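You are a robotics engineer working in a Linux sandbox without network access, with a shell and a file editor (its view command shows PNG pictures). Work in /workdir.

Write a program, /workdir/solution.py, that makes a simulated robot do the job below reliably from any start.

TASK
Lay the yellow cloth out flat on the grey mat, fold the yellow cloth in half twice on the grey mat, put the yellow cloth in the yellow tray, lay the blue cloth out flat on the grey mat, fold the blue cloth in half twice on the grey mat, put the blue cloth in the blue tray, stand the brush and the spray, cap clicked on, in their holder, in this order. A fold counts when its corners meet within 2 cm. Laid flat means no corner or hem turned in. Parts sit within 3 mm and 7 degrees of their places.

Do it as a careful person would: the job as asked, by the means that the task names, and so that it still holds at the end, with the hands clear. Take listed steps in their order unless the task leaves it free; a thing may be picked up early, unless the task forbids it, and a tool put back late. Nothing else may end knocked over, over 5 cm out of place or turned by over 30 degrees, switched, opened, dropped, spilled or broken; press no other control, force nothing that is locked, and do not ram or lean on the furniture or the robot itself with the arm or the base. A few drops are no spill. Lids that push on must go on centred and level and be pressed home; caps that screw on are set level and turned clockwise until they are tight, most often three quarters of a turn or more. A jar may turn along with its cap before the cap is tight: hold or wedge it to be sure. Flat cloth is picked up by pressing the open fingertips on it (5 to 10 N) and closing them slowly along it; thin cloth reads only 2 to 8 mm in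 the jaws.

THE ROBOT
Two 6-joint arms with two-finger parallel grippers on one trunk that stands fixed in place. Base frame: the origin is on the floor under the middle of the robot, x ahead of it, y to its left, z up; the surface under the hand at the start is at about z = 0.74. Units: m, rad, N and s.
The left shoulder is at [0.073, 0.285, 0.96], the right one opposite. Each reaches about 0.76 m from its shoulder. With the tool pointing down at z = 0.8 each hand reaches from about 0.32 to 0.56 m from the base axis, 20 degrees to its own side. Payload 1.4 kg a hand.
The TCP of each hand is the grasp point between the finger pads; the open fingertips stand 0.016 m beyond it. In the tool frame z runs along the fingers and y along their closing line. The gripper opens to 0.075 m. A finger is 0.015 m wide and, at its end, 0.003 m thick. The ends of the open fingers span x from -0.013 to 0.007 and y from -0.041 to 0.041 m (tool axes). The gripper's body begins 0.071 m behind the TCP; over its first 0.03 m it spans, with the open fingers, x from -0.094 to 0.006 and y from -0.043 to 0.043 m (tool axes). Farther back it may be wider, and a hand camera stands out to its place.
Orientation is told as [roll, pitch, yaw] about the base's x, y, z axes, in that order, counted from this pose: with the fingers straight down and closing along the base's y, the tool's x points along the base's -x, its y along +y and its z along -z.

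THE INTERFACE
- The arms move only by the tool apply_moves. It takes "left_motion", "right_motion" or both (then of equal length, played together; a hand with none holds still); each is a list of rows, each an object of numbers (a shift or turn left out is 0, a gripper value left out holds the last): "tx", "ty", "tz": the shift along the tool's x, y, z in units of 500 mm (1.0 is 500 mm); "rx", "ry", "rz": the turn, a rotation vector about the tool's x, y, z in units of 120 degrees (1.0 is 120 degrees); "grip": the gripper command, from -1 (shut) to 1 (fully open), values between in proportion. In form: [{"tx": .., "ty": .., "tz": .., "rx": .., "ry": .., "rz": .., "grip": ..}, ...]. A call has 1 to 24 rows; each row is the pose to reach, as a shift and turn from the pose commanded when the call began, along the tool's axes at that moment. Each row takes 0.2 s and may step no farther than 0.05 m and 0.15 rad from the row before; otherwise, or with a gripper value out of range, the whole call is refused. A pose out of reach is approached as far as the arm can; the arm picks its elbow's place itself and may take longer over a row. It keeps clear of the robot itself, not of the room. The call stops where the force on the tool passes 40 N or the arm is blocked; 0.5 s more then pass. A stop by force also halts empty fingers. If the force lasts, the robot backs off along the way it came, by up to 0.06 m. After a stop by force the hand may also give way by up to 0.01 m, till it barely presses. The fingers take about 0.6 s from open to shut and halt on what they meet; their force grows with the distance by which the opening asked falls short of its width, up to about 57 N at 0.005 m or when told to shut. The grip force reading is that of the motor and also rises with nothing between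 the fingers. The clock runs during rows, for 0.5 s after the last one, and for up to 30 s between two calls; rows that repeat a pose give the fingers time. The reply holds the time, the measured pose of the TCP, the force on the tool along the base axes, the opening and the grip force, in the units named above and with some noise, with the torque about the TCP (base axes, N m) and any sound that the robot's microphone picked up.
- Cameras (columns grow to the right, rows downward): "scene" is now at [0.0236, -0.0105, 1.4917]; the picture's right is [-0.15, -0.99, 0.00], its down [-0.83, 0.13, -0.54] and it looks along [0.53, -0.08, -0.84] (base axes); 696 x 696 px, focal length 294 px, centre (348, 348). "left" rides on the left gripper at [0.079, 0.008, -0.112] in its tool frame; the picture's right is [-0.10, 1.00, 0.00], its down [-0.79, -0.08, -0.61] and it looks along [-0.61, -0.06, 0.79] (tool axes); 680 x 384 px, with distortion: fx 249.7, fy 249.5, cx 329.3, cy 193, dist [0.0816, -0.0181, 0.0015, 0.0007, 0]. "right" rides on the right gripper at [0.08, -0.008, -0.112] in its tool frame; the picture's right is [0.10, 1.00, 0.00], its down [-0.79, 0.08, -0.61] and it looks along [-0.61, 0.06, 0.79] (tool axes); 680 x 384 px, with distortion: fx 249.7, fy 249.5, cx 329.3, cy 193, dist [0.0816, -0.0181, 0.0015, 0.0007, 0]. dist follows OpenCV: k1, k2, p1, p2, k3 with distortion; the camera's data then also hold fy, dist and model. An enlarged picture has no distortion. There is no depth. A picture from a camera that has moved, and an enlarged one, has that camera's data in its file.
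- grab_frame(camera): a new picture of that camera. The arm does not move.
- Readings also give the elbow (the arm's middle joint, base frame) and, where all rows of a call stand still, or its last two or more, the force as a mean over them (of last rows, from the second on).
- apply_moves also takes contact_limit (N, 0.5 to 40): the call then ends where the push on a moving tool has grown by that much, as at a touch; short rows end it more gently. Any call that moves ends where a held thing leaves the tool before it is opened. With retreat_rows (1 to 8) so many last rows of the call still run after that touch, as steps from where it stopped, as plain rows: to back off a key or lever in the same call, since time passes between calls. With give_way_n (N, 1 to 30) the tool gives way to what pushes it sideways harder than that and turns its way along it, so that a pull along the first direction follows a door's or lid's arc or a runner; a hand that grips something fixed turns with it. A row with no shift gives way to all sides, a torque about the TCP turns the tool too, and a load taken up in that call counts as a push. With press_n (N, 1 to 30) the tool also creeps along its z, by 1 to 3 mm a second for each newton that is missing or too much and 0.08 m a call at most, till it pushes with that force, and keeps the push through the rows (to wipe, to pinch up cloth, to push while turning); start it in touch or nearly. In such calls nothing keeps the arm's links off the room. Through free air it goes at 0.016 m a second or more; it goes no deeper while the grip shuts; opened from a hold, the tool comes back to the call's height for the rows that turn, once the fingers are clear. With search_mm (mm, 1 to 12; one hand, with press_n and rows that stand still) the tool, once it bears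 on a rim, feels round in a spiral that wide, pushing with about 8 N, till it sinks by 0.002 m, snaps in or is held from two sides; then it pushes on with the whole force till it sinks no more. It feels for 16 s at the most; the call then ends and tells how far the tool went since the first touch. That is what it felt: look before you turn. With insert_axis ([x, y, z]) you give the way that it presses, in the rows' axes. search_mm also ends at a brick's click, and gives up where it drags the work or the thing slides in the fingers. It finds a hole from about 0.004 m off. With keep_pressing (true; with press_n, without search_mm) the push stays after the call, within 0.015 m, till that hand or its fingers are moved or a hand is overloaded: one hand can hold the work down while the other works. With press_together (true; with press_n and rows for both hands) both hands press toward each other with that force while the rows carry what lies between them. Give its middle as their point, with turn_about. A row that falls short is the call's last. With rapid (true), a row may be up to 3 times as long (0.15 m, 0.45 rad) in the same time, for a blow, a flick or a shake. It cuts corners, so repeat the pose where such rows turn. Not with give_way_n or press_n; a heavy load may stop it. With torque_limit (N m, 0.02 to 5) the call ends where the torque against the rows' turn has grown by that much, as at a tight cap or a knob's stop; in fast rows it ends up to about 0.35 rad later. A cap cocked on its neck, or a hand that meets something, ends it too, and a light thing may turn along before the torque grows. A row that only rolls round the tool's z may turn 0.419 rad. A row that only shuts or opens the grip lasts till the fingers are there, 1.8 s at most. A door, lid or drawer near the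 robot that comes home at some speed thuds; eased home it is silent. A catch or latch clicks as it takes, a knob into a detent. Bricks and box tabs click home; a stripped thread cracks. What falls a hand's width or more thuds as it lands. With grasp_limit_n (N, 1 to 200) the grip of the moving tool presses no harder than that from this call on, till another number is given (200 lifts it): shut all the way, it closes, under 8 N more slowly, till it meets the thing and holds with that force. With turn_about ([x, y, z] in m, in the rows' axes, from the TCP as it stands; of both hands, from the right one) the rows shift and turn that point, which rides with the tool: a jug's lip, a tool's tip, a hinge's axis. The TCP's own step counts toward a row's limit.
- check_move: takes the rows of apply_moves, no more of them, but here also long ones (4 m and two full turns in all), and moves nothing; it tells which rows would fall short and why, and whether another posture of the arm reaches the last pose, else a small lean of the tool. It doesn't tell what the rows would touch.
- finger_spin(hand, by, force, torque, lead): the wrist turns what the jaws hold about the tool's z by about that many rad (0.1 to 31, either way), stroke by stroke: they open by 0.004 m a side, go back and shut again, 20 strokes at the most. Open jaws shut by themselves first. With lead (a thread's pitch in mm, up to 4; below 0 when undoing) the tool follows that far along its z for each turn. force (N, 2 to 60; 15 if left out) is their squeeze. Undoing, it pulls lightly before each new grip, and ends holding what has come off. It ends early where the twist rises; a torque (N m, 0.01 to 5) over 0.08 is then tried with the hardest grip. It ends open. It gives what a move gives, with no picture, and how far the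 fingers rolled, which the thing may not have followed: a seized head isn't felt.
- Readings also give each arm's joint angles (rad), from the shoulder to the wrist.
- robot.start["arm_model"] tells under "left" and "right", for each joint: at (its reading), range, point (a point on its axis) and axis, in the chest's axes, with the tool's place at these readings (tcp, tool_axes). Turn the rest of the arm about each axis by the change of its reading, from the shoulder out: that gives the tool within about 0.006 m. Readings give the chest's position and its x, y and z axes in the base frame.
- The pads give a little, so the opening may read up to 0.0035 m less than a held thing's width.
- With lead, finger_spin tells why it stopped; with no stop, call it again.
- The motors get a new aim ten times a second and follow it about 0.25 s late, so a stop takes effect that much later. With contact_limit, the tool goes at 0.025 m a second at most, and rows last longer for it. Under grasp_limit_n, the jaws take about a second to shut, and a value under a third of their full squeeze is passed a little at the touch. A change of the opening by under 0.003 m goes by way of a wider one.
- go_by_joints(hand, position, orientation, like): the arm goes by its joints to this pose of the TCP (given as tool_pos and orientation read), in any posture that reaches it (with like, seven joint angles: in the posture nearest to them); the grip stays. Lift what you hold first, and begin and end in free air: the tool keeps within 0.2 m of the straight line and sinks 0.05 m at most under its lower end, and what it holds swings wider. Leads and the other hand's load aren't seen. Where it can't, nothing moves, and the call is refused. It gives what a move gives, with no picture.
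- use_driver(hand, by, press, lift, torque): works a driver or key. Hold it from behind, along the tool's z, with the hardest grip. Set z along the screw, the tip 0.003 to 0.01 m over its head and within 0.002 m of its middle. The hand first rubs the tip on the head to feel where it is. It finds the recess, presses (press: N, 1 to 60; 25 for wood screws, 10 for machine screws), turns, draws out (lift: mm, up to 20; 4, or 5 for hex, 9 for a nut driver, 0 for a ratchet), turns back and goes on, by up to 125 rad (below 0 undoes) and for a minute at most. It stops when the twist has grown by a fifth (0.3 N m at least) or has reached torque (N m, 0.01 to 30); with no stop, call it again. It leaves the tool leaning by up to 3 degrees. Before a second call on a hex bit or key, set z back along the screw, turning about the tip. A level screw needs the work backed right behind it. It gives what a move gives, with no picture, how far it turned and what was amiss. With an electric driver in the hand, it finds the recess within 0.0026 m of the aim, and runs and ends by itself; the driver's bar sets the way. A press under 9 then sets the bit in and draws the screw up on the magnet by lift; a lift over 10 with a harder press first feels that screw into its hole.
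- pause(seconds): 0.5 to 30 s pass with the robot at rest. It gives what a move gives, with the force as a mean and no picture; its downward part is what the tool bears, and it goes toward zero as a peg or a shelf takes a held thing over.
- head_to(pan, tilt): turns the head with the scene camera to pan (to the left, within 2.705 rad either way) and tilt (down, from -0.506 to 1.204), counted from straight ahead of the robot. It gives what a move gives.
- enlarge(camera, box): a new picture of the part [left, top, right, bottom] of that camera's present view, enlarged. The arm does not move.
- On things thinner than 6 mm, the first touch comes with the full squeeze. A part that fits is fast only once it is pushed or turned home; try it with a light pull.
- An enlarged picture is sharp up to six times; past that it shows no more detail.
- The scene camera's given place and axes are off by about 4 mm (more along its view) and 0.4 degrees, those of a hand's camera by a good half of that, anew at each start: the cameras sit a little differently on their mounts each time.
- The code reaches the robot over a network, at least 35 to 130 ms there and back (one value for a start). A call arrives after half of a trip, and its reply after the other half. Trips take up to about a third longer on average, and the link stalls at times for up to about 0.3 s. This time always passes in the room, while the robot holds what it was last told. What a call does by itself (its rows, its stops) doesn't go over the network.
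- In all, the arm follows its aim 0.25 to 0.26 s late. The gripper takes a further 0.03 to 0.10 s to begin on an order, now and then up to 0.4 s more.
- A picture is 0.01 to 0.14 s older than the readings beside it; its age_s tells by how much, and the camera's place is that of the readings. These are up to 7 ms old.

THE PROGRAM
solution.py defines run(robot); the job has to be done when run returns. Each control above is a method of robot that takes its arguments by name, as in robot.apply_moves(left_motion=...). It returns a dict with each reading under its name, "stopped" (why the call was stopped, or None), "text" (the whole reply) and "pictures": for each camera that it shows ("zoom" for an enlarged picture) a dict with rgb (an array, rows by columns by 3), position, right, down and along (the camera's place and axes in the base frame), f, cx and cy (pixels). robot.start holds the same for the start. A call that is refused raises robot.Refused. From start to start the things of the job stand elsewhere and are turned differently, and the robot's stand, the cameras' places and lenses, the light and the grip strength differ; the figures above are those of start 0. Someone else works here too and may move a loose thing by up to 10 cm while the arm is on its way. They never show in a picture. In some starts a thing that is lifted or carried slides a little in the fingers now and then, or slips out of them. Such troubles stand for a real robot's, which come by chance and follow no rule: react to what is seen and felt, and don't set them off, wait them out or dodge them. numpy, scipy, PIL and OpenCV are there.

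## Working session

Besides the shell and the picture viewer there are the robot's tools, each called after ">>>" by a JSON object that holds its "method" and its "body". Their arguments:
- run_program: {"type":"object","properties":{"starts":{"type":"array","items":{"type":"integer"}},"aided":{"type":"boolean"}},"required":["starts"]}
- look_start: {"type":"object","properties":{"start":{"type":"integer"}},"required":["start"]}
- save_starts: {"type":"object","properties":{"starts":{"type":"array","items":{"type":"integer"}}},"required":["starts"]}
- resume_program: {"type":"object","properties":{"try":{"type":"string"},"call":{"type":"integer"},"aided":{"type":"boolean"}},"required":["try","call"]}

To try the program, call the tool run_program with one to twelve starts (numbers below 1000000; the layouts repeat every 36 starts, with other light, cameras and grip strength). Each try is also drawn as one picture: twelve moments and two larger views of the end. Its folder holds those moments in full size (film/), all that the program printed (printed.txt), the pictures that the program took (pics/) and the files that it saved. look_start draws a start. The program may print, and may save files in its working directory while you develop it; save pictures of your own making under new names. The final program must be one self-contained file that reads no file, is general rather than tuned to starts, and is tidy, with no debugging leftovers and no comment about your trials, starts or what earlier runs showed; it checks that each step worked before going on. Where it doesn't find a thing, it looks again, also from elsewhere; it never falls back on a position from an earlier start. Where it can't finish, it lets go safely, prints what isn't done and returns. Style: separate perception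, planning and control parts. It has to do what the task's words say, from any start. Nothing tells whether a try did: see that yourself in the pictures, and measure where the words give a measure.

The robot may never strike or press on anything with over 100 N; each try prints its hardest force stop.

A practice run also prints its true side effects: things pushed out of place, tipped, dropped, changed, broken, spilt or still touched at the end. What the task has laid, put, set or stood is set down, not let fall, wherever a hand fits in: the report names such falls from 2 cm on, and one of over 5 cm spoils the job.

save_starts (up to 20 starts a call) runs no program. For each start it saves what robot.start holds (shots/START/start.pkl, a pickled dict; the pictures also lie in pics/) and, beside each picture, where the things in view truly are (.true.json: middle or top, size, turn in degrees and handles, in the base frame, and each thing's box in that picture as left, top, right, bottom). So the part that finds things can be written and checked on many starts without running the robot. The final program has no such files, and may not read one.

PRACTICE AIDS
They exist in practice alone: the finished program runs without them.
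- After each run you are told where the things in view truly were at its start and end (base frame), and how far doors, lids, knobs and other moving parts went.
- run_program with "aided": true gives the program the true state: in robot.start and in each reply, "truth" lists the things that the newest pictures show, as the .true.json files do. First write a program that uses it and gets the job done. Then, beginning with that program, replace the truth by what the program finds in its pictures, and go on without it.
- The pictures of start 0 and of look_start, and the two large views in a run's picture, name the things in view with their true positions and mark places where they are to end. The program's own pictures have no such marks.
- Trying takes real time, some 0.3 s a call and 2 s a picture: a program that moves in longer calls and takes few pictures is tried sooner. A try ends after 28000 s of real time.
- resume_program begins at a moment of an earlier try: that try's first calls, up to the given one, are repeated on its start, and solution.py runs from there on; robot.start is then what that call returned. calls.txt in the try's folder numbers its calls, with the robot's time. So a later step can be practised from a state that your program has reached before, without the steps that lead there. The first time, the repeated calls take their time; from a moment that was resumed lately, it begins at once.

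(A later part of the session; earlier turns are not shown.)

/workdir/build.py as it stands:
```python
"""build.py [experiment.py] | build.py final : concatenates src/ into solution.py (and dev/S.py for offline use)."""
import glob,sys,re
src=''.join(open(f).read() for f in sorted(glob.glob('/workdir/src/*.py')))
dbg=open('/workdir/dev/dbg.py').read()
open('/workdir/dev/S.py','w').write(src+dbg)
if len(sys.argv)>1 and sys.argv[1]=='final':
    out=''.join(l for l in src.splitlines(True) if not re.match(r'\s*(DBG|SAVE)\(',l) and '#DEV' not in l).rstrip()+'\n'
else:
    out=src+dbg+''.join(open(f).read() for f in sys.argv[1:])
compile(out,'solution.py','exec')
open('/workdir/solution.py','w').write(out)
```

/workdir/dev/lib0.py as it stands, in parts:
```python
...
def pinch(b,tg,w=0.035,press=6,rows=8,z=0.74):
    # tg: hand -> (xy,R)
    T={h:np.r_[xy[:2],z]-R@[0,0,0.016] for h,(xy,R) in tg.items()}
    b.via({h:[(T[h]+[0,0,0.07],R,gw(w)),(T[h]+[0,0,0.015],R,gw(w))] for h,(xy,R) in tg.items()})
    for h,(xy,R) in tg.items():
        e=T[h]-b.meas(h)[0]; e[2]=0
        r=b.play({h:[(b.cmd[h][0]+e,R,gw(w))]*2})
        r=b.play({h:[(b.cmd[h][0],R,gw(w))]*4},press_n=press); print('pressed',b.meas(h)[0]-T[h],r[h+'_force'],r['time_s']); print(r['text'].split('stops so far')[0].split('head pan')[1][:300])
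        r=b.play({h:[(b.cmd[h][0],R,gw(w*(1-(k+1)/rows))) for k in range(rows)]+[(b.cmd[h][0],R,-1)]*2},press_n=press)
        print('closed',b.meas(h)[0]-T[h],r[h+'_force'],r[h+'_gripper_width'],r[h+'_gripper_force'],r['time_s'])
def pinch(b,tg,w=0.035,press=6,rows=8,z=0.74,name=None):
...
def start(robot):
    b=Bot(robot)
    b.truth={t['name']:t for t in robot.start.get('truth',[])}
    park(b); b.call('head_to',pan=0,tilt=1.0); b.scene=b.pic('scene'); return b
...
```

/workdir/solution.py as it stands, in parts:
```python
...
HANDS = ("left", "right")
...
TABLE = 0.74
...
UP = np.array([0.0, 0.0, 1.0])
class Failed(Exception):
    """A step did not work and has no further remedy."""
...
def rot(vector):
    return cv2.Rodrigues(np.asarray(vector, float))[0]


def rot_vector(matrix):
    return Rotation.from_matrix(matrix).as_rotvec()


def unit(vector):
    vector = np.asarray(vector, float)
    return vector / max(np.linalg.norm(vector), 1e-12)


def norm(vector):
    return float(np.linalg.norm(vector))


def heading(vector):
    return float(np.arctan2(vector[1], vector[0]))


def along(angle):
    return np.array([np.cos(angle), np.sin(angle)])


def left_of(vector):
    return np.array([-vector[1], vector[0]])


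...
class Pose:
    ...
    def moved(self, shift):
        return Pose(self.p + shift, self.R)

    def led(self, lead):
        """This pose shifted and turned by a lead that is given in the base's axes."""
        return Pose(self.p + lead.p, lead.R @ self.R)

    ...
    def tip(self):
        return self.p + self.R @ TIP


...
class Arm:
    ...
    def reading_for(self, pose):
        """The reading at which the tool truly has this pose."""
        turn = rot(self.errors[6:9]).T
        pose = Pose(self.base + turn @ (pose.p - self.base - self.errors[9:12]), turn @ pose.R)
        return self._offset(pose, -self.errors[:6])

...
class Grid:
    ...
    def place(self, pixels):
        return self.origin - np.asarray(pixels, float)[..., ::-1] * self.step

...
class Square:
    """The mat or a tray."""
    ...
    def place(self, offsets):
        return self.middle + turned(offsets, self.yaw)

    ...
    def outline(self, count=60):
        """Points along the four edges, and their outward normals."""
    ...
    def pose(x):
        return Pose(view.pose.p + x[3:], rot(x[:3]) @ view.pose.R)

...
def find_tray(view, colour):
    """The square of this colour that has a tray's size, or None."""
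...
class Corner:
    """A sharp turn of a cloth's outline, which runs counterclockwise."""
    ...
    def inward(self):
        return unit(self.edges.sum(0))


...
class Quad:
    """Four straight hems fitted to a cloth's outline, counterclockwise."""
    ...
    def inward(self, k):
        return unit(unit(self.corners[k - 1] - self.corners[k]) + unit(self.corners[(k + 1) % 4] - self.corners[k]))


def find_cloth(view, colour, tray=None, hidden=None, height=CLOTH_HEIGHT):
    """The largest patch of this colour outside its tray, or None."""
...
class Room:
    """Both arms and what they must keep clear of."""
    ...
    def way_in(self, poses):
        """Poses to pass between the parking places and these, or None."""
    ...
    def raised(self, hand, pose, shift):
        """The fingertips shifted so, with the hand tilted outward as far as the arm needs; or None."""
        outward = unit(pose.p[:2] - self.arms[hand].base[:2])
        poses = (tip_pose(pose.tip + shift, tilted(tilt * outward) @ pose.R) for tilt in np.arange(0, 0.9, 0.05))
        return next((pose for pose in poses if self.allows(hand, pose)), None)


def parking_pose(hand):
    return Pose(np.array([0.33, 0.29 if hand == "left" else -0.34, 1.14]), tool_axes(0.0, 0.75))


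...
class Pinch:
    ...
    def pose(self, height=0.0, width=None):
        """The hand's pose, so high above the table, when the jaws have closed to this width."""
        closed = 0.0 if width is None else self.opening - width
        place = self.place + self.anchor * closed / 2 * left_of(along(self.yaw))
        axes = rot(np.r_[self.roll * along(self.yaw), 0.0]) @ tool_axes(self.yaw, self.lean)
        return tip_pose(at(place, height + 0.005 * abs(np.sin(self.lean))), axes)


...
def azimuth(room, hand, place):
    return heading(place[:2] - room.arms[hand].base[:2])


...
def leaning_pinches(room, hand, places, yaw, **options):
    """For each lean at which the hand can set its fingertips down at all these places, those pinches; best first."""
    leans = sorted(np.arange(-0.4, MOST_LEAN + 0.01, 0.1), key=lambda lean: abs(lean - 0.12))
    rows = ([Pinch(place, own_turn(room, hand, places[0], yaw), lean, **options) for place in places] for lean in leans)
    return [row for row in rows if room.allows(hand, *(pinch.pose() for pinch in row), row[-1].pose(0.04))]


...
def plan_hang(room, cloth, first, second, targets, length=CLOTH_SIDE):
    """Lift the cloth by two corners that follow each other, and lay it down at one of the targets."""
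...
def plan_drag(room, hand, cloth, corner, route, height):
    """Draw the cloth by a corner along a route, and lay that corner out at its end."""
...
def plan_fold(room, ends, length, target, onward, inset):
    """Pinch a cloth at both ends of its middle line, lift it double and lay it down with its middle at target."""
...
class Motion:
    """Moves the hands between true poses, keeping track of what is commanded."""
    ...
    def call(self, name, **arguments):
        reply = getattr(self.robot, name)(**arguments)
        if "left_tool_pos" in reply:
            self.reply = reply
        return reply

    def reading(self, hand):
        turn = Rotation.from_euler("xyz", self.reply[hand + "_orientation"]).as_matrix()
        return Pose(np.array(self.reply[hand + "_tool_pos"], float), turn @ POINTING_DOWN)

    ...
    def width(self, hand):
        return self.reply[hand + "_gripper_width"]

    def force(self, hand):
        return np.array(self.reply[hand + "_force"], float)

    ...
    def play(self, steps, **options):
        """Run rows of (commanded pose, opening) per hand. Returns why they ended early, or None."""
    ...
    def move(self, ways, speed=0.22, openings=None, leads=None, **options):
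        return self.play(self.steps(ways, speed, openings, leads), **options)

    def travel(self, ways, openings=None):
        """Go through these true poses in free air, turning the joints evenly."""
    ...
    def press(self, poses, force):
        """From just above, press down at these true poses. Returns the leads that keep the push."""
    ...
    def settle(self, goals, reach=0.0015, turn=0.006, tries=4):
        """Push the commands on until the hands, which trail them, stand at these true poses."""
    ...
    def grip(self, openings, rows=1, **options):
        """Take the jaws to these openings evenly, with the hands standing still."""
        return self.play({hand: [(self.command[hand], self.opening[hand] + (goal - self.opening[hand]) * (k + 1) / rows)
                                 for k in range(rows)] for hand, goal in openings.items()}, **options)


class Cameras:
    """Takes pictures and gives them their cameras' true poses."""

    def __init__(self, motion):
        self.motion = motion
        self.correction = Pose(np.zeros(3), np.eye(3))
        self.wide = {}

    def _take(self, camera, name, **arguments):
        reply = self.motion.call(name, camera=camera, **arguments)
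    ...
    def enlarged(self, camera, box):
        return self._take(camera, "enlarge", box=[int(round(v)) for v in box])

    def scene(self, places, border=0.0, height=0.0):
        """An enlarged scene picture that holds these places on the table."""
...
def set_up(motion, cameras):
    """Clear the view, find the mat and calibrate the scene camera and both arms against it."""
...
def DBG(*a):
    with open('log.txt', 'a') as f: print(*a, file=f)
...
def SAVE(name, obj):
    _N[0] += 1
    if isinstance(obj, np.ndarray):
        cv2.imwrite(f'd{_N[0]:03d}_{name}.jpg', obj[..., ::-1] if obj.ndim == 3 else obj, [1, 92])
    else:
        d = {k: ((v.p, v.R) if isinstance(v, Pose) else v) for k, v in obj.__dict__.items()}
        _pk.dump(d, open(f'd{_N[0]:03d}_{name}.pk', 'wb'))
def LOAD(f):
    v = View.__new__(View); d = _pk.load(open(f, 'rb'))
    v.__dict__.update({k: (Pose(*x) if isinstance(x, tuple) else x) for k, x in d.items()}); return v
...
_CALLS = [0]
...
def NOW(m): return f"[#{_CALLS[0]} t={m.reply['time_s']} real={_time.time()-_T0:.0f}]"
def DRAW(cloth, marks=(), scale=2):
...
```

```bash
cd /workdir && cat > dev/xlib.py <<'E'

def tipz(m, h):
    p = m.pose(h); return round(((p.tip[2] - TABLE) - 0.005 * abs(p.R[2, 0])) * 1e3, 1)
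def state(m, hs):
    return ' | '.join(f"{h[0]} {m.pose(h).tip[:2].round(3)} z={tipz(m,h)} tilt={np.degrees(m.pose(h).R[2,1]):.1f} w={m.width(h)*1e3:.1f} g={m.reply[h+'_gripper_force']:.0f} F={m.force(h).round(0)}" for h in hs) + f" t={m.reply['time_s']} #{_CALLS[0]}"
def ways(lst): return {h: [d[h] for d in lst] for h in lst[0]}
class X:
    def __init__(s, robot):
        s.m = Motion(robot); s.c = Cameras(s.m); s.mat = set_up(s.m, s.c); s.room = Room(s.m.arms, s.mat); DBG(s.mat, NOW(s.m), _os.getcwd())
        s.rng = np.random.default_rng(int(robot.start['pictures']['scene']['f'] * 1e4)); s.strip = {h: [] for h in HANDS}; s.photos = True
    def snap(s, hs, label):
        for h in hs if s.photos else ():
            im = cv2.resize(s.c.enlarged(h, [235, 75, 435, 188]).rgb, (400, 226), interpolation=cv2.INTER_AREA); im = np.clip(im.astype(np.float32) ** 0.8 * 3.3, 0, 255).astype(np.uint8)
            cv2.putText(im, f'{h[0]} {label} w={s.m.width(h)*1e3:.1f}', (3, 16), 0, 0.55, (255, 0, 255), 2); s.strip[h].append(im)
    def flush(s, name):
        for h in HANDS:
            if s.strip[h]: SAVE(f'strip_{name}_{h[0]}', np.hstack(s.strip[h])); s.strip[h] = []
    def land(s, poses, force):
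        m = s.m; up = {h: p.moved(0.009 * UP) for h, p in poses.items()}
        m.move({h: [p.moved(-0.004 * UP)] for h, p in up.items()}, speed=0.15); m.settle(up, reach=0.003, turn=0.008, tries=2)
        L = m.press(poses, force); DBG(' landed', state(m, poses), 'miss', [((m.pose(h).tip - p.tip)[:2] * 1e3).round(1).tolist() for h, p in poses.items()])
        return L
    def approach(s, P):
        ends = {h: p.pose(0.04) for h, p in P.items()}; via = s.room.way_in(ends)
        if via is None or s.m.travel(ways(via + [ends]), openings={h: p.opening for h, p in P.items()}): raise Failed('approach')
    def close(s, P, L, floor, rows=8):
        m = s.m; R = {}
        for h, p in P.items():
            R[h] = [(m.arms[h].reading_for(p.pose(floor, p.opening * max(0, 1 - (k + 1.5) / rows))).led(L[h]).moved(0.001 * (k % 2) * np.r_[along(p.yaw), 0]), p.opening * (1 - (k + 1) / rows)) for k in range(rows)]
        cut = m.play(R)
        if cut: m.grip(dict.fromkeys(P, 0.0))
        DBG(' closed', bool(cut), state(m, P))
    def pinch(s, P, press=6, floor=0.001, tries=3):
        m = s.m; s.approach(P); todo = dict(P)
        for k in range(tries):
            L = s.land({h: p.pose(floor) for h, p in todo.items()}, press + 4 * k); s.snap(todo, 'landed')
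            s.close(todo, L, floor); s.snap(todo, 'closed')
            todo = {h: p for h, p in todo.items() if m.width(h) < 0.0005}
            if not todo: return True
            DBG(' MISSED', list(todo), k)
            m.grip({h: p.opening for h, p in todo.items()}); m.move({h: [p.pose(0.02)] for h, p in todo.items()})
        return False
    def withdraw(s, hs, dz=0.05):
        m = s.m; up = {h: s.room.raised(h, m.pose(h), dz * UP) or m.pose(h).moved(dz * UP) for h in hs}
        m.move(ways([up]), speed=0.15); s.snap(hs, 'up'); via = s.room.way_in(up) or []
        m.travel(ways(via + [{h: parking_pose(h) for h in hs}]))
    def spread(s, S, onward, floor, sweep, press):
        m = s.m; on = np.r_[onward, 0]; back = -0.015 * on
        at0 = {h: p.pose(floor, 0.0).moved(back) for h, p in S.items()}
        m.move({h: [p.moved(0.02 * UP + sweep * on)] for h, p in at0.items()}, speed=0.12); s.snap(S, f'sweep{sweep}')
        m.move({h: [p.moved(0.008 * UP + 0.6 * sweep * on), p.moved(0.003 * UP)] for h, p in at0.items()}, speed=0.06)
        m.settle({h: p.moved(0.004 * UP) for h, p in at0.items()}, reach=0.005, turn=0.012, tries=1)
        L = m.press(at0, press); DBG(' pressed', state(m, S)); s.snap(S, f'press{press}')
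        n = 8; rows = {h: [(m.arms[h].reading_for(p.pose(floor, p.opening * min(1, (k + 2) / n)).moved(back * max(-0.3, 1 - (k + 1) / 4))).led(L[h]), p.opening * (k + 1) / n) for k in range(n)] for h, p in S.items()}
        m.play(rows); DBG(' spread', state(m, S), [p.place.round(3).tolist() for p in S.values()]); s.snap(S, 'spread')
    def carry(s, plan, name, floor=0.001, endfloor=0.001, speed=0.15, sweep=0.02, press=4):
        m = s.m; P = plan.pinches; DBG('carry', name, sweep, press, {h: (p.place.round(3).tolist(), round(np.degrees(p.yaw)), round(float(p.lean), 2)) for h, p in P.items()})
        if s.pinch(P, floor=floor):
            m.move(ways(plan.way), speed=speed); DBG(' carried', state(m, P))
            if plan.spread: s.spread(plan.spread, plan.onward, endfloor, sweep, press)
            else:
                s.snap(P, 'down'); m.grip(dict.fromkeys(P, 0.018)); m.move({h: [m.pose(h).moved([*0.02 * plan.onward, 0.008])] for h in P})
        else: m.grip(dict.fromkeys(P, 0.04))
        s.withdraw(P); s.flush(name)
    def look(s, colour, tray, name):
        v = s.c.scene(s.mat.middle + [0, 0.02], 0.24); cl = find_cloth(v, colour, tray); q = Quad(cl); SAVE(name, v); SAVE(name, DRAW(cl, q.corners))
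        DBG(name, 'area', round(cl.area * 1e4), 'len', (q.lengths * 1e3).round(), 'cgap', (q.corner_gaps * 1e3).round(), 'hgap', (q.hem_gaps * 1e3).round(), [(k.place.round(3).tolist(), round(k.quality, 2)) for k in cl.corners if k.quality > 0.05], NOW(s.m))
        return cl, q
def four(cl):
    best = None
    for q in itertools.combinations(sorted(cl.corners, key=lambda k: k.index), 4):
        p = np.array([k.place for k in q])
        e = np.r_[np.linalg.norm(p - np.roll(p, 1, 0), axis=1) - 0.25, np.linalg.norm(p - np.roll(p, 2, 0), axis=1)[:2] - 0.3536]
        if best is None or norm(e) < best[0]: best = (norm(e), q)
    return best
def run(robot):
    try: go(robot)
    except Exception as e:
        import traceback; DBG(traceback.format_exc())
E
cat > dev/e6.py <<'E'
def quad_corners(cl,q):
    out=[]
    for k,p in enumerate(q.corners):
        near=[c for c in cl.corners if norm(c.place-p)<0.035]; i=int(np.linalg.norm(cl.outline-p,axis=1).argmin())
        best=max(near,key=lambda c:c.quality,default=None)
        if best is None or best.quality<0.25: best=Corner(cl.outline[i],i,np.array([unit(q.corners[k-1]-p),unit(q.corners[(k+1)%4]-p)]),None,1.57,0.1)
        out.append(best)
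    return out
def one(x,place,yaw,**k):
    o=[(2*(p.lean-0.1)**2+abs(p.yaw-azimuth(x.room,h,place))*0.1+norm(place-x.m.arms[h].base[:2]),h,p) for h in HANDS for half,sg in ((0,1),(np.pi,-1)) for p, in leaning_pinches(x.room,h,[place],yaw+half,**{n:(v*sg if n in('anchor','roll') else v) for n,v in k.items()})[:1]]
    return min(o,key=lambda t:t[0])[1:] if o else (None,None)
def remedy(x,cl,q,k,kind):
    m=x.m; d=q.inward(k); i=int(np.argmax(np.where(abs((cl.outline-q.corners[k])@left_of(d))<0.004,-(cl.outline-q.corners[k])@d,-1))); edge=cl.outline[i]; DBG('remedy',kind,edge)
    if kind=='slide':
        h,p=one(x,edge+0.003*d,heading(d)+np.pi/2,opening=0.0)
        if not h: return
        x.approach({h:p}); L=x.land({h:p.pose(0.001)},4); x.snap([h],'landed')
        m.move({h:[p.pose(0.001).moved([*0.04*d,0])]},speed=0.04,leads=L); x.snap([h],'in'); m.move({h:[p.pose(0.001).moved([*-0.01*d,0])]},speed=0.04,leads=L); x.snap([h],'out')
    if kind=='across':
        h,p=one(x,edge+0.03*d,heading(d))
        if not h: return
        if x.pinch({h:p},tries=1):
            m.move({h:[p.pose(0.05).moved([*0.01*d,0])]}); x.snap([h],'lift'); m.move({h:[p.pose(0.02).moved([*0.0*d,0]),p.pose(0.002).moved([*0.03*d,0])]},speed=0.06); x.snap([h],'down')
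            L=m.press({h:p.pose(0.001).moved([*0.03*d,0])},4); m.move({h:[p.pose(0.001)]},speed=0.03,leads=L,openings={h:0.04})
        m.grip({h:0.04}); x.snap([h],'open')
    if kind=='bumps':
        h,p=one(x,edge+0.003*d,heading(d),opening=0.018)
        if not h: return
        x.approach({h:p}); L=x.land({h:p.pose(0.001)},8); x.snap([h],'landed'); m.grip({h:0.04}); x.snap([h],'open')
    if kind=='inboard':
        h,p=one(x,edge+0.045*d,heading(d)+np.pi/2)
        if not h: return
        if x.pinch({h:p},tries=1):
            m.move({h:[p.pose(0.06)]}); x.snap([h],'lift'); m.move({h:[p.pose(0.03).moved([*-0.01*d,0]),p.pose(0.003).moved([*0.04*d,0])]},speed=0.06); x.snap([h],'down')
            L=m.press({h:p.pose(0.001).moved([*0.04*d,0])},4); m.move({h:[p.pose(0.001).moved([*-0.005*d,0])]},speed=0.04,leads=L,openings={h:0.04})
        m.grip({h:0.04}); x.snap([h],'open')
    x.withdraw([h]); x.flush('remedy_'+kind)
def go(robot):
    x=X(robot); m,c,mat,room=x.m,x.c,x.mat,x.room; rng=x.rng
    var=lambda:dict(sweep=float(rng.choice([0,0.02,0.02])),press=int(rng.choice([3,6])))
    for k in range(3):
        v=c.scene(mat.place([[-0.24,-0.1 if k else 0.08],[0.25,0.47]])); tray=tray if k else find_tray(v,'yellow'); cl=find_cloth(v,'yellow',tray)
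        if cl.middle[1]<mat.middle[1]+0.12: break
        A,B=sorted(sorted(cl.corners,key=lambda k:-k.quality)[:2],key=lambda k:k.place[0])
        opts=[(A,a,b) for a,b in ((0.02,-0.09),(0,-0.08),(-0.03,-0.07),(-0.05,-0.05),(-0.07,-0.03))]
        if rng.random()<0.5: opts=[(B,a,b) for a,b in ((0.09,-0.07),(0.06,-0.07),(0.04,-0.06))]+opts
        x.carry(next(p for p in (plan_drag(room,'left',cl,K,[mat.place([a,b])],0.04) for K,a,b in opts) if p),'drag',**var())
    cl,q=x.look('yellow',tray,'dragged')
    cy=np.clip(0,mat.middle[1]-0.025,mat.middle[1]+0.025); targets=[np.array([mat.middle[0]+dx,cy]) for dx in (-0.01,-0.025,-0.04,0.01,0.025)]
    for k in range(4):
        K=quad_corners(cl,q); plans=[]
        for i in range(4):
            a,b=K[i],K[(i+1)%4]; p=plan_hang(room,cl,a,b,targets)
            if p: plans.append((p[0]-3*(a.quality+b.quality),p[1]))
        if not plans: DBG('no plan'); break
        x.carry(min(plans,key=lambda p:p[0])[1],'hang',speed=0.17,**var()); cl,q=x.look('yellow',tray,'laid')
        for kind in rng.permutation(['slide','across','bumps','inboard']):
            if cl.area<0.059 or q.corner_gaps.max()<0.012: break
            remedy(x,cl,q,int(q.corner_gaps.argmax()),kind); cl,q=x.look('yellow',tray,'after_'+kind)
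        if k>=1 and cl.area>0.059: break
    mids=sorted(q.midpoints,key=lambda p:p[1]); on=np.array([1.0,0]); T=np.array([min(mat.middle[0]+0.02,0.46),cy])
    x.carry(plan_fold(room,[mids[0],mids[3]],0.25,T,on,0.014),'fold',speed=0.11); cl,q=x.look('yellow',tray,'fold1')
    for share,kind in zip((0.5,0.2,0.8),rng.permutation(['along15','overedge','v4','v4roll','v5','both'])):
        k=int(q.midpoints[:,0].argmin()); a,b=q.corners[k],q.corners[(k+1)%4]; d=left_of(unit(b-a)); e=a+share*(b-a); e=cl.outline[np.linalg.norm(cl.outline-e,axis=1).argmin()]
        across=heading(d)-np.pi/2
        h,p={'along15':lambda:one(x,e+0.008*d,heading(d),opening=0.05),'overedge':lambda:one(x,e+0.002*d,heading(d)),'v4':lambda:one(x,e+0.013*d,across,anchor=1.0,roll=0.02),
             'v4roll':lambda:one(x,e+0.013*d,across,anchor=1.0,roll=0.08),'v5':lambda:one(x,e+0.013*d,across,roll=0.05),'both':lambda:one(x,e+0.024*d,across,anchor=1.0)}[kind]()
        DBG('layers',kind,h,p)
        if not h: continue
        if x.pinch({h:p},press=15 if kind=='along15' else 6,floor=0.002,tries=1):
            m.move({h:[p.pose(0.04,0.0).moved([*0.012*d,0])]},speed=0.08); DBG(' lifted',state(m,[h])); x.snap([h],kind); m.move({h:[p.pose(0.006,0.0)]},speed=0.08)
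            L=m.press({h:p.pose(0.002,0.0)},3); m.move({h:[p.pose(0.002)]},speed=0.03,leads=L,openings={h:p.opening})
        m.grip({h:p.opening}); x.withdraw([h]); x.flush('layers_'+kind); cl,q=x.look('yellow',tray,'after_'+kind)
E
python3 build.py dev/xlib.py dev/e6.py && cat > dev/fake.py <<'E'
"""Offline dry run: a perfect fake robot that replays saved scene pictures; only catches coding errors."""
import sys,os,pickle,glob,importlib.util,numpy as np
spec=importlib.util.spec_from_file_location('sol','/workdir/solution.py'); S=importlib.util.module_from_spec(spec); sys.modules['sol']=S; spec.loader.exec_module(S)
from scipy.spatial.transform import Rotation
class Fake:
    def __init__(s):
        s.P={h:S.parking_pose(h) for h in S.HANDS}; s.w=dict.fromkeys(S.HANDS,0.075); s.t=0; s.start=s.reply(); s.start['pictures']={'scene':{'f':float(sys.argv[1]) if len(sys.argv)>1 else 290.0}}
    def reply(s):
        r={'time_s':round(s.t,1),'stopped':None,'text':''}
        for h,p in s.P.items(): r.update({h+'_tool_pos':p.p,h+'_orientation':Rotation.from_matrix(p.R@S.POINTING_DOWN).as_euler('xyz'),h+'_gripper_width':max(s.w[h],0.0015),h+'_gripper_force':0,h+'_force':[0,0,0]})
        return r
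    def apply_moves(s,rapid=False,**k):
        for h in S.HANDS:
            p0=s.P[h]
            for r in k.get(h+'_motion',[]):
                p=S.Pose(p0.p+p0.R@np.array([r['tx'],r['ty'],r['tz']])*0.5,p0.R@S.rot(np.array([r['rx'],r['ry'],r['rz']])*np.radians(120)))
                f=3 if rapid else 1
                assert S.norm(p.p-s.P[h].p)<0.05*f and S.norm(S.rot_vector(p.R.T@s.P[h].R))<0.15*f,'row too long'
                s.P[h]=p; s.w[h]=(r['grip']+1)/2*0.075
        s.t+=0.5+0.2*max(len(v) for n,v in k.items() if 'motion' in n); return s.reply()
E
cat > /tmp/dry.py <<'E'
exec(open('/workdir/dev/fake.py').read())
os.makedirs('/tmp/dry',exist_ok=True); os.chdir('/tmp/dry'); os.system('rm -f /tmp/dry/*')
R='/workdir/runs/016_start32/'
views=iter([S.LOAD(R+f) for f in ['d001_dragged.pk']*2+['d003_laid.pk']*10+['d007_fold2.pk']*9])
S.set_up=lambda m,c:S.Square(np.array([0.43,0.01]),0); S.Cameras.scene=lambda *a:next(views); S.X.snap=lambda *a:None; S.find_tray=lambda *a:None
S.run(Fake()); print(open('log.txt').read()[-3000:])
E
python3 /tmp/dry.py | cut -c1-200
```

```text
inboard [ 0.3012 -0.1316]
 landed r [ 0.324 -0.108] z=-10.2 tilt=-2.4 w=40.0 g=0 F=[0. 0. 0.] t=139.3 #95 miss [[-9.0, -8.5]]
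 closed False r [ 0.324 -0.109] z=-10.2 tilt=-2.4 w=1.5 g=0 F=[0. 0. 0.] t=141.4 #96
after_inboard area 632 len [254. 253. 252. 250.] cgap [ 2. 13.  9.  0.] hgap [1. 4. 2. 2.] [([0.534, 0.114], 0.91), ([0.284, 0.115], 0.91), ([0.54, -0.132], 0.18)] [#103 t=151.1 real=5]
carry fold 0.02 4 {'left': ([0.409, 0.1], -88, 0.1), 'right': ([0.417, -0.124], 92, 0.1)}
 landed l [0.397 0.106] z=-14.6 tilt=-2.5 w=40.0 g=0 F=[0. 0. 0.] | r [ 0.404 -0.129] z=-14.3 tilt=2.6 w=40.0 g=0 F=[0. 0. 0.] t=156.1 #107 miss [[-12.0, 5.3], [-12.5, -4.5]]
 closed False l [0.397 0.105] z=-14.6 tilt=-2.5 w=1.5 g=0 F=[0. 0. 0.] | r [ 0.404 -0.128] z=-14.3 tilt=2.6 w=1.5 g=0 F=[0. 0. 0.] t=158.2 #108
 carried l [0.492 0.114] z=3.5 tilt=0.0 w=1.5 g=0 F=[0. 0. 0.] | r [ 0.492 -0.114] z=3.5 tilt=-0.0 w=1.5 g=0 F=[0. 0. 0.] t=163.5 #109
fold1 area 327 len [258. 132. 254. 127.] cgap [5. 9. 2. 6.] hgap [3. 2. 8. 2.] [([0.431, 0.119], 0.59), ([0.301, 0.134], 0.92), ([0.307, -0.122], 0.18), ([0.43, -0.125], 0.91)] [#113 t=168.5 real=5]
layers v4roll left Pinch(place=array([0.3095, 0.0049]), yaw=-1.5573352891993772, lean=np.float64(0.09999999999999987), opening=0.04, anchor=1.0, roll=0.08)
 landed l [0.3   0.014] z=-12.4 tilt=2.4 w=40.0 g=0 F=[0. 0. 0.] t=173.7 #117 miss [[-9.9, 9.3]]
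 closed False l [0.32  0.014] z=-12.4 tilt=2.4 w=1.5 g=0 F=[0. 0. 0.] t=175.8 #118
 lifted l [0.342 0.005] z=40.0 tilt=4.6 w=1.5 g=0 F=[0. 0. 0.] t=177.1 #119
after_v4roll area 327 len [258. 132. 254. 127.] cgap [5. 9. 2. 6.] hgap [3. 2. 8. 2.] [([0.431, 0.119], 0.59), ([0.301, 0.134], 0.92), ([0.307, -0.122], 0.18), ([0.43, -0.125], 0.91)] [#125 t=184.7 re
layers along15 left Pinch(place=array([0.3054, 0.0821]), yaw=0.013461037595519643, lean=np.float64(-0.10000000000000009), opening=0.05, anchor=0.0, roll=0.0)
 landed l [0.299 0.096] z=-26.2 tilt=3.2 w=50.0 g=0 F=[0. 0. 0.] t=189.7 #129 miss [[-6.0, 14.0]]
 closed False l [0.3   0.096] z=-26.2 tilt=3.2 w=1.5 g=0 F=[0. 0. 0.] t=191.8 #130
 lifted l [0.317 0.082] z=40.0 tilt=0.0 w=1.5 g=0 F=[0. 0. 0.] t=193.3 #131
after_along15 area 327 len [258. 132. 254. 127.] cgap [5. 9. 2. 6.] hgap [3. 2. 8. 2.] [([0.431, 0.119], 0.59), ([0.301, 0.134], 0.92), ([0.307, -0.122], 0.18), ([0.43, -0.125], 0.91)] [#137 t=200.1 r
layers v4 right Pinch(place=array([ 0.3132, -0.0722]), yaw=1.5842573643904159, lean=np.float64(0.09999999999999987), opening=0.04, anchor=-1.0, roll=-0.02)
 landed r [ 0.304 -0.079] z=-9.1 tilt=0.8 w=40.0 g=0 F=[0. 0. 0.] t=205.3 #141 miss [[-9.4, -6.7]]
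 closed False r [ 0.324 -0.078] z=-9.1 tilt=0.8 w=1.5 g=0 F=[0. 0. 0.] t=207.4 #142
 lifted r [ 0.345 -0.072] z=40.0 tilt=-1.1 w=1.5 g=0 F=[0. 0. 0.] t=208.7 #143
after_v4 area 327 len [258. 132. 254. 127.] cgap [5. 9. 2. 6.] hgap [3. 2. 8. 2.] [([0.431, 0.119], 0.59), ([0.301, 0.134], 0.92), ([0.307, -0.122], 0.18), ([0.43, -0.125], 0.91)] [#149 t=216.3 real=6
```

>>> {"method": "run_program", "body": {"starts": [14,32,6,0,12,2,7,15]}}

```text
start 14: the program ran to its end; ended at 216 s after 205 calls; force stops 0; side effects: none; picture: runs/017_start14/film.png
truly, at the start (base frame, m): yellow cloth middle [0.393, 0.193, 0.755]; grey mat top [0.483, -0.04, 0.74], turned -90.0 degrees; yellow tray top [0.623, 0.232, 0.744], turned -90.0 degrees; blue cloth middle [0.402, -0.343, 0.759]; blue tray top [0.623, -0.312, 0.744], turned -90.0 degrees; screen spray middle [0.317, -0.538, 0.786], turned 133.0 degrees; dust brush middle [0.368, -0.482, 0.787], turned 178.0 degrees; spray cap middle [0.322, -0.45, 0.754], turned 148.0 degrees; parcel box right front ear middle [0.347, -0.751, 0.741], turned to -0.0 degrees (shut 90.0, open 0.0); parcel box inner wall middle [0.468, -0.698, 0.741], turned to -0.0 degrees (shut 90.0, open 0.0); mended phone middle [0.518, -0.615, 0.748], turned -174.0 degrees; parcel box wall top middle [0.468, -0.725, 0.741], turned to -0.0 degrees (shut 90.0, open 0.0); parcel box right side middle [0.347, -0.843, 0.741], turned to 0.0 degrees (shut 90.0, open 0.0); parcel box front wall middle [0.468, -0.753, 0.741], turned to -0.0 degrees (shut 90.0, open 0.0)
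truly, at the end (base frame, m): yellow cloth middle [0.46, -0.015, 0.743]; grey mat top [0.483, -0.04, 0.74], turned -90.0 degrees; yellow tray top [0.623, 0.232, 0.744], turned -90.0 degrees; blue cloth middle [0.402, -0.343, 0.759]; blue tray top [0.623, -0.312, 0.744], turned -90.0 degrees; screen spray middle [0.317, -0.538, 0.786], turned 133.0 degrees; dust brush middle [0.368, -0.482, 0.787], turned 178.0 degrees; spray cap middle [0.322, -0.45, 0.754], turned 148.0 degrees; yellow tray middle [0.623, 0.232, 0.75], turned -90.0 degrees; blue tray middle [0.623, -0.312, 0.75], turned -90.0 degrees
truly, parts that move: parcel box right front ear turns from 90 (shut) to 0 (open) degrees: -0 at the start, -0 to -0 on the way, -0 at the end; parcel box inner wall turns from 90 (shut) to 0 (open) degrees: -0 at the start, -0 to -0 on the way, -0 at the end; parcel box wall top turns from 90 (shut) to 0 (open) degrees: -0 at the start, -0 to -0 on the way, -0 at the end; parcel box right side turns from 90 (shut) to 0 (open) degrees: 0 at the start, 0 to 0 on the way, 0 at the end; parcel box front wall turns from 90 (shut) to 0 (open) degrees: -0 at the start, -0 to -0 on the way, -0 at the end

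start 32: the program ran to its end; ended at 226 s after 205 calls; force stops 0; side effects: none; picture: runs/017_start32/film.png
truly, at the start (base frame, m): yellow cloth middle [0.34, 0.223, 0.754]; grey mat top [0.433, 0.01, 0.74], turned -90.0 degrees; yellow tray top [0.573, 0.282, 0.744], turned -90.0 degrees; blue cloth middle [0.356, -0.299, 0.756]; blue tray top [0.573, -0.262, 0.744], turned -90.0 degrees; screen spray middle [0.278, -0.471, 0.786], turned -101.0 degrees; dust brush middle [0.353, -0.389, 0.787], turned -68.0 degrees; spray cap middle [0.279, -0.333, 0.754], turned -87.0 degrees; parcel box right front ear middle [0.297, -0.701, 0.741], turned to -0.0 degrees (shut 90.0, open 0.0); parcel box inner wall middle [0.418, -0.648, 0.741], turned to -0.0 degrees (shut 90.0, open 0.0); mended phone middle [0.468, -0.565, 0.748], turned -174.0 degrees; parcel box wall top middle [0.418, -0.675, 0.741], turned to -0.0 degrees (shut 90.0, open 0.0); parcel box front wall middle [0.418, -0.703, 0.741], turned to -0.0 degrees (shut 90.0, open 0.0); parcel box right side middle [0.297, -0.793, 0.741], turned to 0.0 degrees (shut 90.0, open 0.0); parcel box middle [0.418, -0.793, 0.741], turned -180.0 degrees; parcel box left front ear middle [0.539, -0.701, 0.741], turned to -0.0 degrees (shut 90.0, open 0.0)
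truly, at the end (base frame, m): yellow cloth middle [0.47, -0.095, 0.748]; grey mat top [0.433, 0.01, 0.74], turned -90.0 degrees; yellow tray top [0.573, 0.282, 0.744], turned -90.0 degrees; blue cloth middle [0.356, -0.299, 0.756]; blue tray top [0.573, -0.262, 0.744], turned -90.0 degrees; screen spray middle [0.278, -0.471, 0.786], turned -101.0 degrees; dust brush middle [0.353, -0.389, 0.787], turned -68.0 degrees; spray cap middle [0.279, -0.333, 0.754], turned -87.0 degrees
truly, parts that move: parcel box right front ear turns from 90 (shut) to 0 (open) degrees: -0 at the start, -0 to -0 on the way, -0 at the end; parcel box inner wall turns from 90 (shut) to 0 (open) degrees: -0 at the start, -0 to -0 on the way, -0 at the end; parcel box wall top turns from 90 (shut) to 0 (open) degrees: -0 at the start, -0 to -0 on the way, -0 at the end; parcel box front wall turns from 90 (shut) to 0 (open) degrees: -0 at the start, -0 to -0 on the way, -0 at the end; parcel box right side turns from 90 (shut) to 0 (open) degrees: 0 at the start, 0 to 0 on the way, 0 at the end; parcel box left front ear turns from 90 (shut) to 0 (open) degrees: -0 at the start, -0 to -0 on the way, -0 at the end

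start 6: the program ran to its end; ended at 109 s after 101 calls; force stops 0; side effects: cl yellow is still touched; picture: runs/017_start6/film.png
truly, at the start (base frame, m): yellow cloth middle [0.398, 0.229, 0.755]; grey mat top [0.483, 0.01, 0.74], turned -90.0 degrees; blue cloth middle [0.39, -0.273, 0.752]; blue tray top [0.623, -0.262, 0.744], turned -90.0 degrees; screen spray middle [0.327, -0.4, 0.786], turned -65.0 degrees; dust brush middle [0.405, -0.441, 0.787], turned -131.0 degrees; spray cap middle [0.411, -0.517, 0.754], turned -166.0 degrees; parcel box right front ear middle [0.347, -0.701, 0.741], turned to -0.0 degrees (shut 90.0, open 0.0); parcel box inner wall middle [0.468, -0.648, 0.741], turned to -0.0 degrees (shut 90.0, open 0.0); parcel box wall top middle [0.468, -0.675, 0.741], turned to -0.0 degrees (shut 90.0, open 0.0); mended phone middle [0.518, -0.565, 0.748], turned -174.0 degrees; parcel box right side middle [0.347, -0.793, 0.741], turned to 0.0 degrees (shut 90.0, open 0.0); parcel box front wall middle [0.468, -0.703, 0.741], turned to -0.0 degrees (shut 90.0, open 0.0); parcel box middle [0.468, -0.793, 0.741], turned -180.0 degrees
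truly, at the end (base frame, m): yellow cloth middle [0.468, 0.022, 0.742]; grey mat top [0.483, 0.01, 0.74], turned -90.0 degrees; yellow tray top [0.623, 0.282, 0.744], turned -90.0 degrees; blue cloth middle [0.39, -0.273, 0.752]; blue tray top [0.623, -0.262, 0.744], turned -90.0 degrees; screen spray middle [0.327, -0.4, 0.786], turned -65.0 degrees; dust brush middle [0.405, -0.441, 0.787], turned -131.0 degrees; spray cap middle [0.411, -0.517, 0.754], turned -166.0 degrees; yellow tray middle [0.623, 0.282, 0.75], turned -90.0 degrees; blue tray middle [0.623, -0.262, 0.75], turned -90.0 degrees
truly, parts that move: parcel box right front ear turns from 90 (shut) to 0 (open) degrees: -0 at the start, -0 to -0 on the way, -0 at the end; parcel box inner wall turns from 90 (shut) to 0 (open) degrees: -0 at the start, -0 to -0 on the way, -0 at the end; parcel box wall top turns from 90 (shut) to 0 (open) degrees: -0 at the start, -0 to -0 on the way, -0 at the end; parcel box right side turns from 90 (shut) to 0 (open) degrees: 0 at the start, 0 to 0 on the way, 0 at the end; parcel box front wall turns from 90 (shut) to 0 (open) degrees: -0 at the start, -0 to -0 on the way, -0 at the end

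start 0: the program ran to its end; ended at 207 s after 193 calls; force stops 0; side effects: none; picture: runs/017_start0/film.png
truly, at the start (base frame, m): yellow cloth middle [0.34, 0.263, 0.753]; grey mat top [0.433, 0.01, 0.74], turned -90.0 degrees; yellow tray top [0.573, 0.282, 0.744], turned -90.0 degrees; blue cloth middle [0.4, -0.291, 0.752]; blue tray top [0.573, -0.262, 0.744], turned -90.0 degrees; screen spray middle [0.371, -0.538, 0.786], turned -27.0 degrees; dust brush middle [0.495, -0.501, 0.787], turned 123.0 degrees; spray cap middle [0.325, -0.314, 0.754], turned 64.0 degrees; parcel box right front ear middle [0.297, -0.701, 0.741], turned to -0.0 degrees (shut 90.0, open 0.0); parcel box inner wall middle [0.418, -0.648, 0.741], turned to -0.0 degrees (shut 90.0, open 0.0); mended phone middle [0.468, -0.565, 0.748], turned -174.0 degrees; parcel box wall top middle [0.418, -0.675, 0.741], turned to -0.0 degrees (shut 90.0, open 0.0); parcel box front wall middle [0.418, -0.703, 0.741], turned to -0.0 degrees (shut 90.0, open 0.0); parcel box right side middle [0.297, -0.793, 0.741], turned to 0.0 degrees (shut 90.0, open 0.0); parcel box middle [0.418, -0.793, 0.741], turned -180.0 degrees
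truly, at the end (base frame, m): yellow cloth middle [0.415, -0.014, 0.743]; grey mat top [0.433, 0.01, 0.74], turned -90.0 degrees; yellow tray top [0.573, 0.282, 0.744], turned -90.0 degrees; blue cloth middle [0.4, -0.291, 0.752]; blue tray top [0.573, -0.262, 0.744], turned -90.0 degrees; screen spray middle [0.371, -0.538, 0.786], turned -27.0 degrees; dust brush middle [0.495, -0.501, 0.787], turned 123.0 degrees; spray cap middle [0.325, -0.314, 0.754], turned 64.0 degrees
truly, parts that move: parcel box right front ear turns from 90 (shut) to 0 (open) degrees: -0 at the start, -0 to -0 on the way, -0 at the end; parcel box inner wall turns from 90 (shut) to 0 (open) degrees: -0 at the start, -0 to -0 on the way, -0 at the end; parcel box wall top turns from 90 (shut) to 0 (open) degrees: -0 at the start, -0 to -0 on the way, -0 at the end; parcel box front wall turns from 90 (shut) to 0 (open) degrees: -0 at the start, -0 to -0 on the way, -0 at the end; parcel box right side turns from 90 (shut) to 0 (open) degrees: 0 at the start, 0 to 0 on the way, 0 at the end

start 12: the program ran to its end; ended at 310 s after 282 calls; force stops 0; side effects: cl blue tray was pushed out of place; cl yellow is still touched; picture: runs/017_start12/film.png
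truly, at the start (base frame, m): yellow cloth middle [0.353, 0.289, 0.754]; grey mat top [0.433, 0.06, 0.74], turned -90.0 degrees; yellow tray top [0.573, 0.332, 0.744], turned -90.0 degrees; blue cloth middle [0.369, -0.241, 0.755]; blue tray top [0.573, -0.212, 0.744], turned -90.0 degrees; screen spray middle [0.317, -0.435, 0.786], turned 21.0 degrees; dust brush middle [0.304, -0.31, 0.787], turned 169.0 degrees; spray cap middle [0.384, -0.343, 0.754], turned -131.0 degrees; blue tray middle [0.573, -0.212, 0.75], turned -90.0 degrees
truly, at the end (base frame, m): yellow cloth middle [0.437, 0.046, 0.746]; grey mat top [0.433, 0.06, 0.74], turned -90.0 degrees; yellow tray top [0.573, 0.332, 0.744], turned -90.0 degrees; blue cloth middle [0.346, -0.253, 0.748]; blue tray top [0.282, -0.163, 0.747], turned -135.0 degrees; screen spray middle [0.317, -0.435, 0.786], turned 21.0 degrees; dust brush middle [0.304, -0.31, 0.787], turned 169.0 degrees; spray cap middle [0.384, -0.343, 0.754], turned -131.0 degrees; blue tray middle [0.282, -0.163, 0.753], turned -135.0 degrees; yellow tray middle [0.573, 0.332, 0.75], turned -90.0 degrees

start 2: the program ran to its end; ended at 209 s after 189 calls; force stops 0; side effects: cl yellow is still touched; picture: runs/017_start2/film.png
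truly, at the start (base frame, m): yellow cloth middle [0.459, 0.367, 0.754]; grey mat top [0.533, 0.11, 0.74], turned -90.0 degrees; yellow tray top [0.673, 0.382, 0.744], turned -90.0 degrees; blue cloth middle [0.456, -0.201, 0.755]; blue tray top [0.673, -0.162, 0.744], turned -90.0 degrees; screen spray middle [0.468, -0.334, 0.786], turned -16.0 degrees; dust brush middle [0.409, -0.401, 0.787], turned -177.0 degrees; spray cap middle [0.392, -0.275, 0.754], turned 106.0 degrees; blue tray middle [0.673, -0.162, 0.75], turned -90.0 degrees
truly, at the end (base frame, m): yellow cloth middle [0.501, 0.082, 0.742]; grey mat top [0.533, 0.11, 0.74], turned -90.0 degrees; yellow tray top [0.673, 0.382, 0.744], turned -90.0 degrees; blue cloth middle [0.456, -0.201, 0.755]; blue tray top [0.673, -0.162, 0.744], turned -90.0 degrees; screen spray middle [0.468, -0.334, 0.786], turned -16.0 degrees; dust brush middle [0.409, -0.401, 0.787], turned -177.0 degrees; spray cap middle [0.392, -0.275, 0.754], turned 106.0 degrees; blue tray middle [0.673, -0.162, 0.75], turned -90.0 degrees; yellow tray middle [0.673, 0.382, 0.75], turned -90.0 degrees; mended phone middle [0.568, -0.465, 0.748], turned -174.0 degrees

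start 7: the program ran to its end; ended at 365 s after 350 calls; force stops 0; side effects: cl yellow is still touched; picture: runs/017_start7/film.png
truly, at the start (base frame, m): yellow cloth middle [0.4, 0.226, 0.753]; grey mat top [0.483, 0.01, 0.74], turned -90.0 degrees; yellow tray top [0.623, 0.282, 0.744], turned -90.0 degrees; blue cloth middle [0.42, -0.241, 0.754]; blue tray top [0.623, -0.262, 0.744], turned -90.0 degrees; screen spray middle [0.304, -0.49, 0.786], turned -147.0 degrees; dust brush middle [0.342, -0.387, 0.787], turned -176.0 degrees; spray cap middle [0.377, -0.452, 0.754], turned 79.0 degrees; blue tray middle [0.623, -0.262, 0.75], turned -90.0 degrees
truly, at the end (base frame, m): yellow cloth middle [0.485, -0.015, 0.742]; grey mat top [0.483, 0.01, 0.74], turned -90.0 degrees; yellow tray top [0.623, 0.282, 0.744], turned -90.0 degrees; blue cloth middle [0.42, -0.241, 0.754]; blue tray top [0.623, -0.262, 0.744], turned -90.0 degrees; screen spray middle [0.304, -0.49, 0.786], turned -147.0 degrees; dust brush middle [0.342, -0.387, 0.787], turned -176.0 degrees; spray cap middle [0.377, -0.452, 0.754], turned 79.0 degrees; blue tray middle [0.623, -0.262, 0.75], turned -90.0 degrees; yellow tray middle [0.623, 0.282, 0.75], turned -90.0 degrees

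start 15: the program ran to its end; ended at 251 s after 233 calls; force stops 0; side effects: none; picture: runs/017_start15/film.png
truly, at the start (base frame, m): yellow cloth middle [0.421, 0.478, 0.754]; grey mat top [0.483, 0.16, 0.74], turned -90.0 degrees; yellow tray top [0.623, 0.432, 0.744], turned -90.0 degrees; blue cloth middle [0.45, -0.141, 0.752]; blue tray top [0.623, -0.112, 0.744], turned -90.0 degrees; screen spray middle [0.365, -0.236, 0.786], turned 67.0 degrees; dust brush middle [0.363, -0.338, 0.787], turned 53.0 degrees; spray cap middle [0.307, -0.26, 0.754], turned 34.0 degrees; parcel box right front ear middle [0.347, -0.551, 0.741], turned to -0.0 degrees (shut 90.0, open 0.0); parcel box inner wall middle [0.468, -0.498, 0.741], turned to -0.0 degrees (shut 90.0, open 0.0); parcel box right side middle [0.347, -0.643, 0.741], turned to 0.0 degrees (shut 90.0, open 0.0); parcel box wall top middle [0.468, -0.525, 0.741], turned to -0.0 degrees (shut 90.0, open 0.0); parcel box front wall middle [0.468, -0.553, 0.741], turned to -0.0 degrees (shut 90.0, open 0.0); mended phone middle [0.518, -0.415, 0.748], turned -174.0 degrees; parcel box middle [0.468, -0.643, 0.741], turned -180.0 degrees; parcel box right back ear middle [0.348, -0.734, 0.741], turned to 0.0 degrees (shut 90.0, open 0.0)
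truly, at the end (base frame, m): yellow cloth middle [0.422, 0.131, 0.744]; grey mat top [0.483, 0.16, 0.74], turned -90.0 degrees; yellow tray top [0.623, 0.432, 0.744], turned -90.0 degrees; blue cloth middle [0.45, -0.141, 0.752]; blue tray top [0.623, -0.112, 0.744], turned -90.0 degrees; screen spray middle [0.365, -0.236, 0.786], turned 67.0 degrees; dust brush middle [0.363, -0.338, 0.787], turned 53.0 degrees; spray cap middle [0.307, -0.26, 0.754], turned 34.0 degrees; mended phone middle [0.518, -0.415, 0.748], turned -174.0 degrees
truly, parts that move: parcel box right front ear turns from 90 (shut) to 0 (open) degrees: -0 at the start, -0 to -0 on the way, -0 at the end; parcel box inner wall turns from 90 (shut) to 0 (open) degrees: -0 at the start, -0 to -0 on the way, -0 at the end; parcel box right side turns from 90 (shut) to 0 (open) degrees: 0 at the start, 0 to 0 on the way, 0 at the end; parcel box wall top turns from 90 (shut) to 0 (open) degrees: -0 at the start, -0 to -0 on the way, -0 at the end; parcel box front wall turns from 90 (shut) to 0 (open) degrees: -0 at the start, -0 to -0 on the way, -0 at the end; parcel box right back ear turns from 90 (shut) to 0 (open) degrees: 0 at the start, 0 to 0 on the way, 0 at the end
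```

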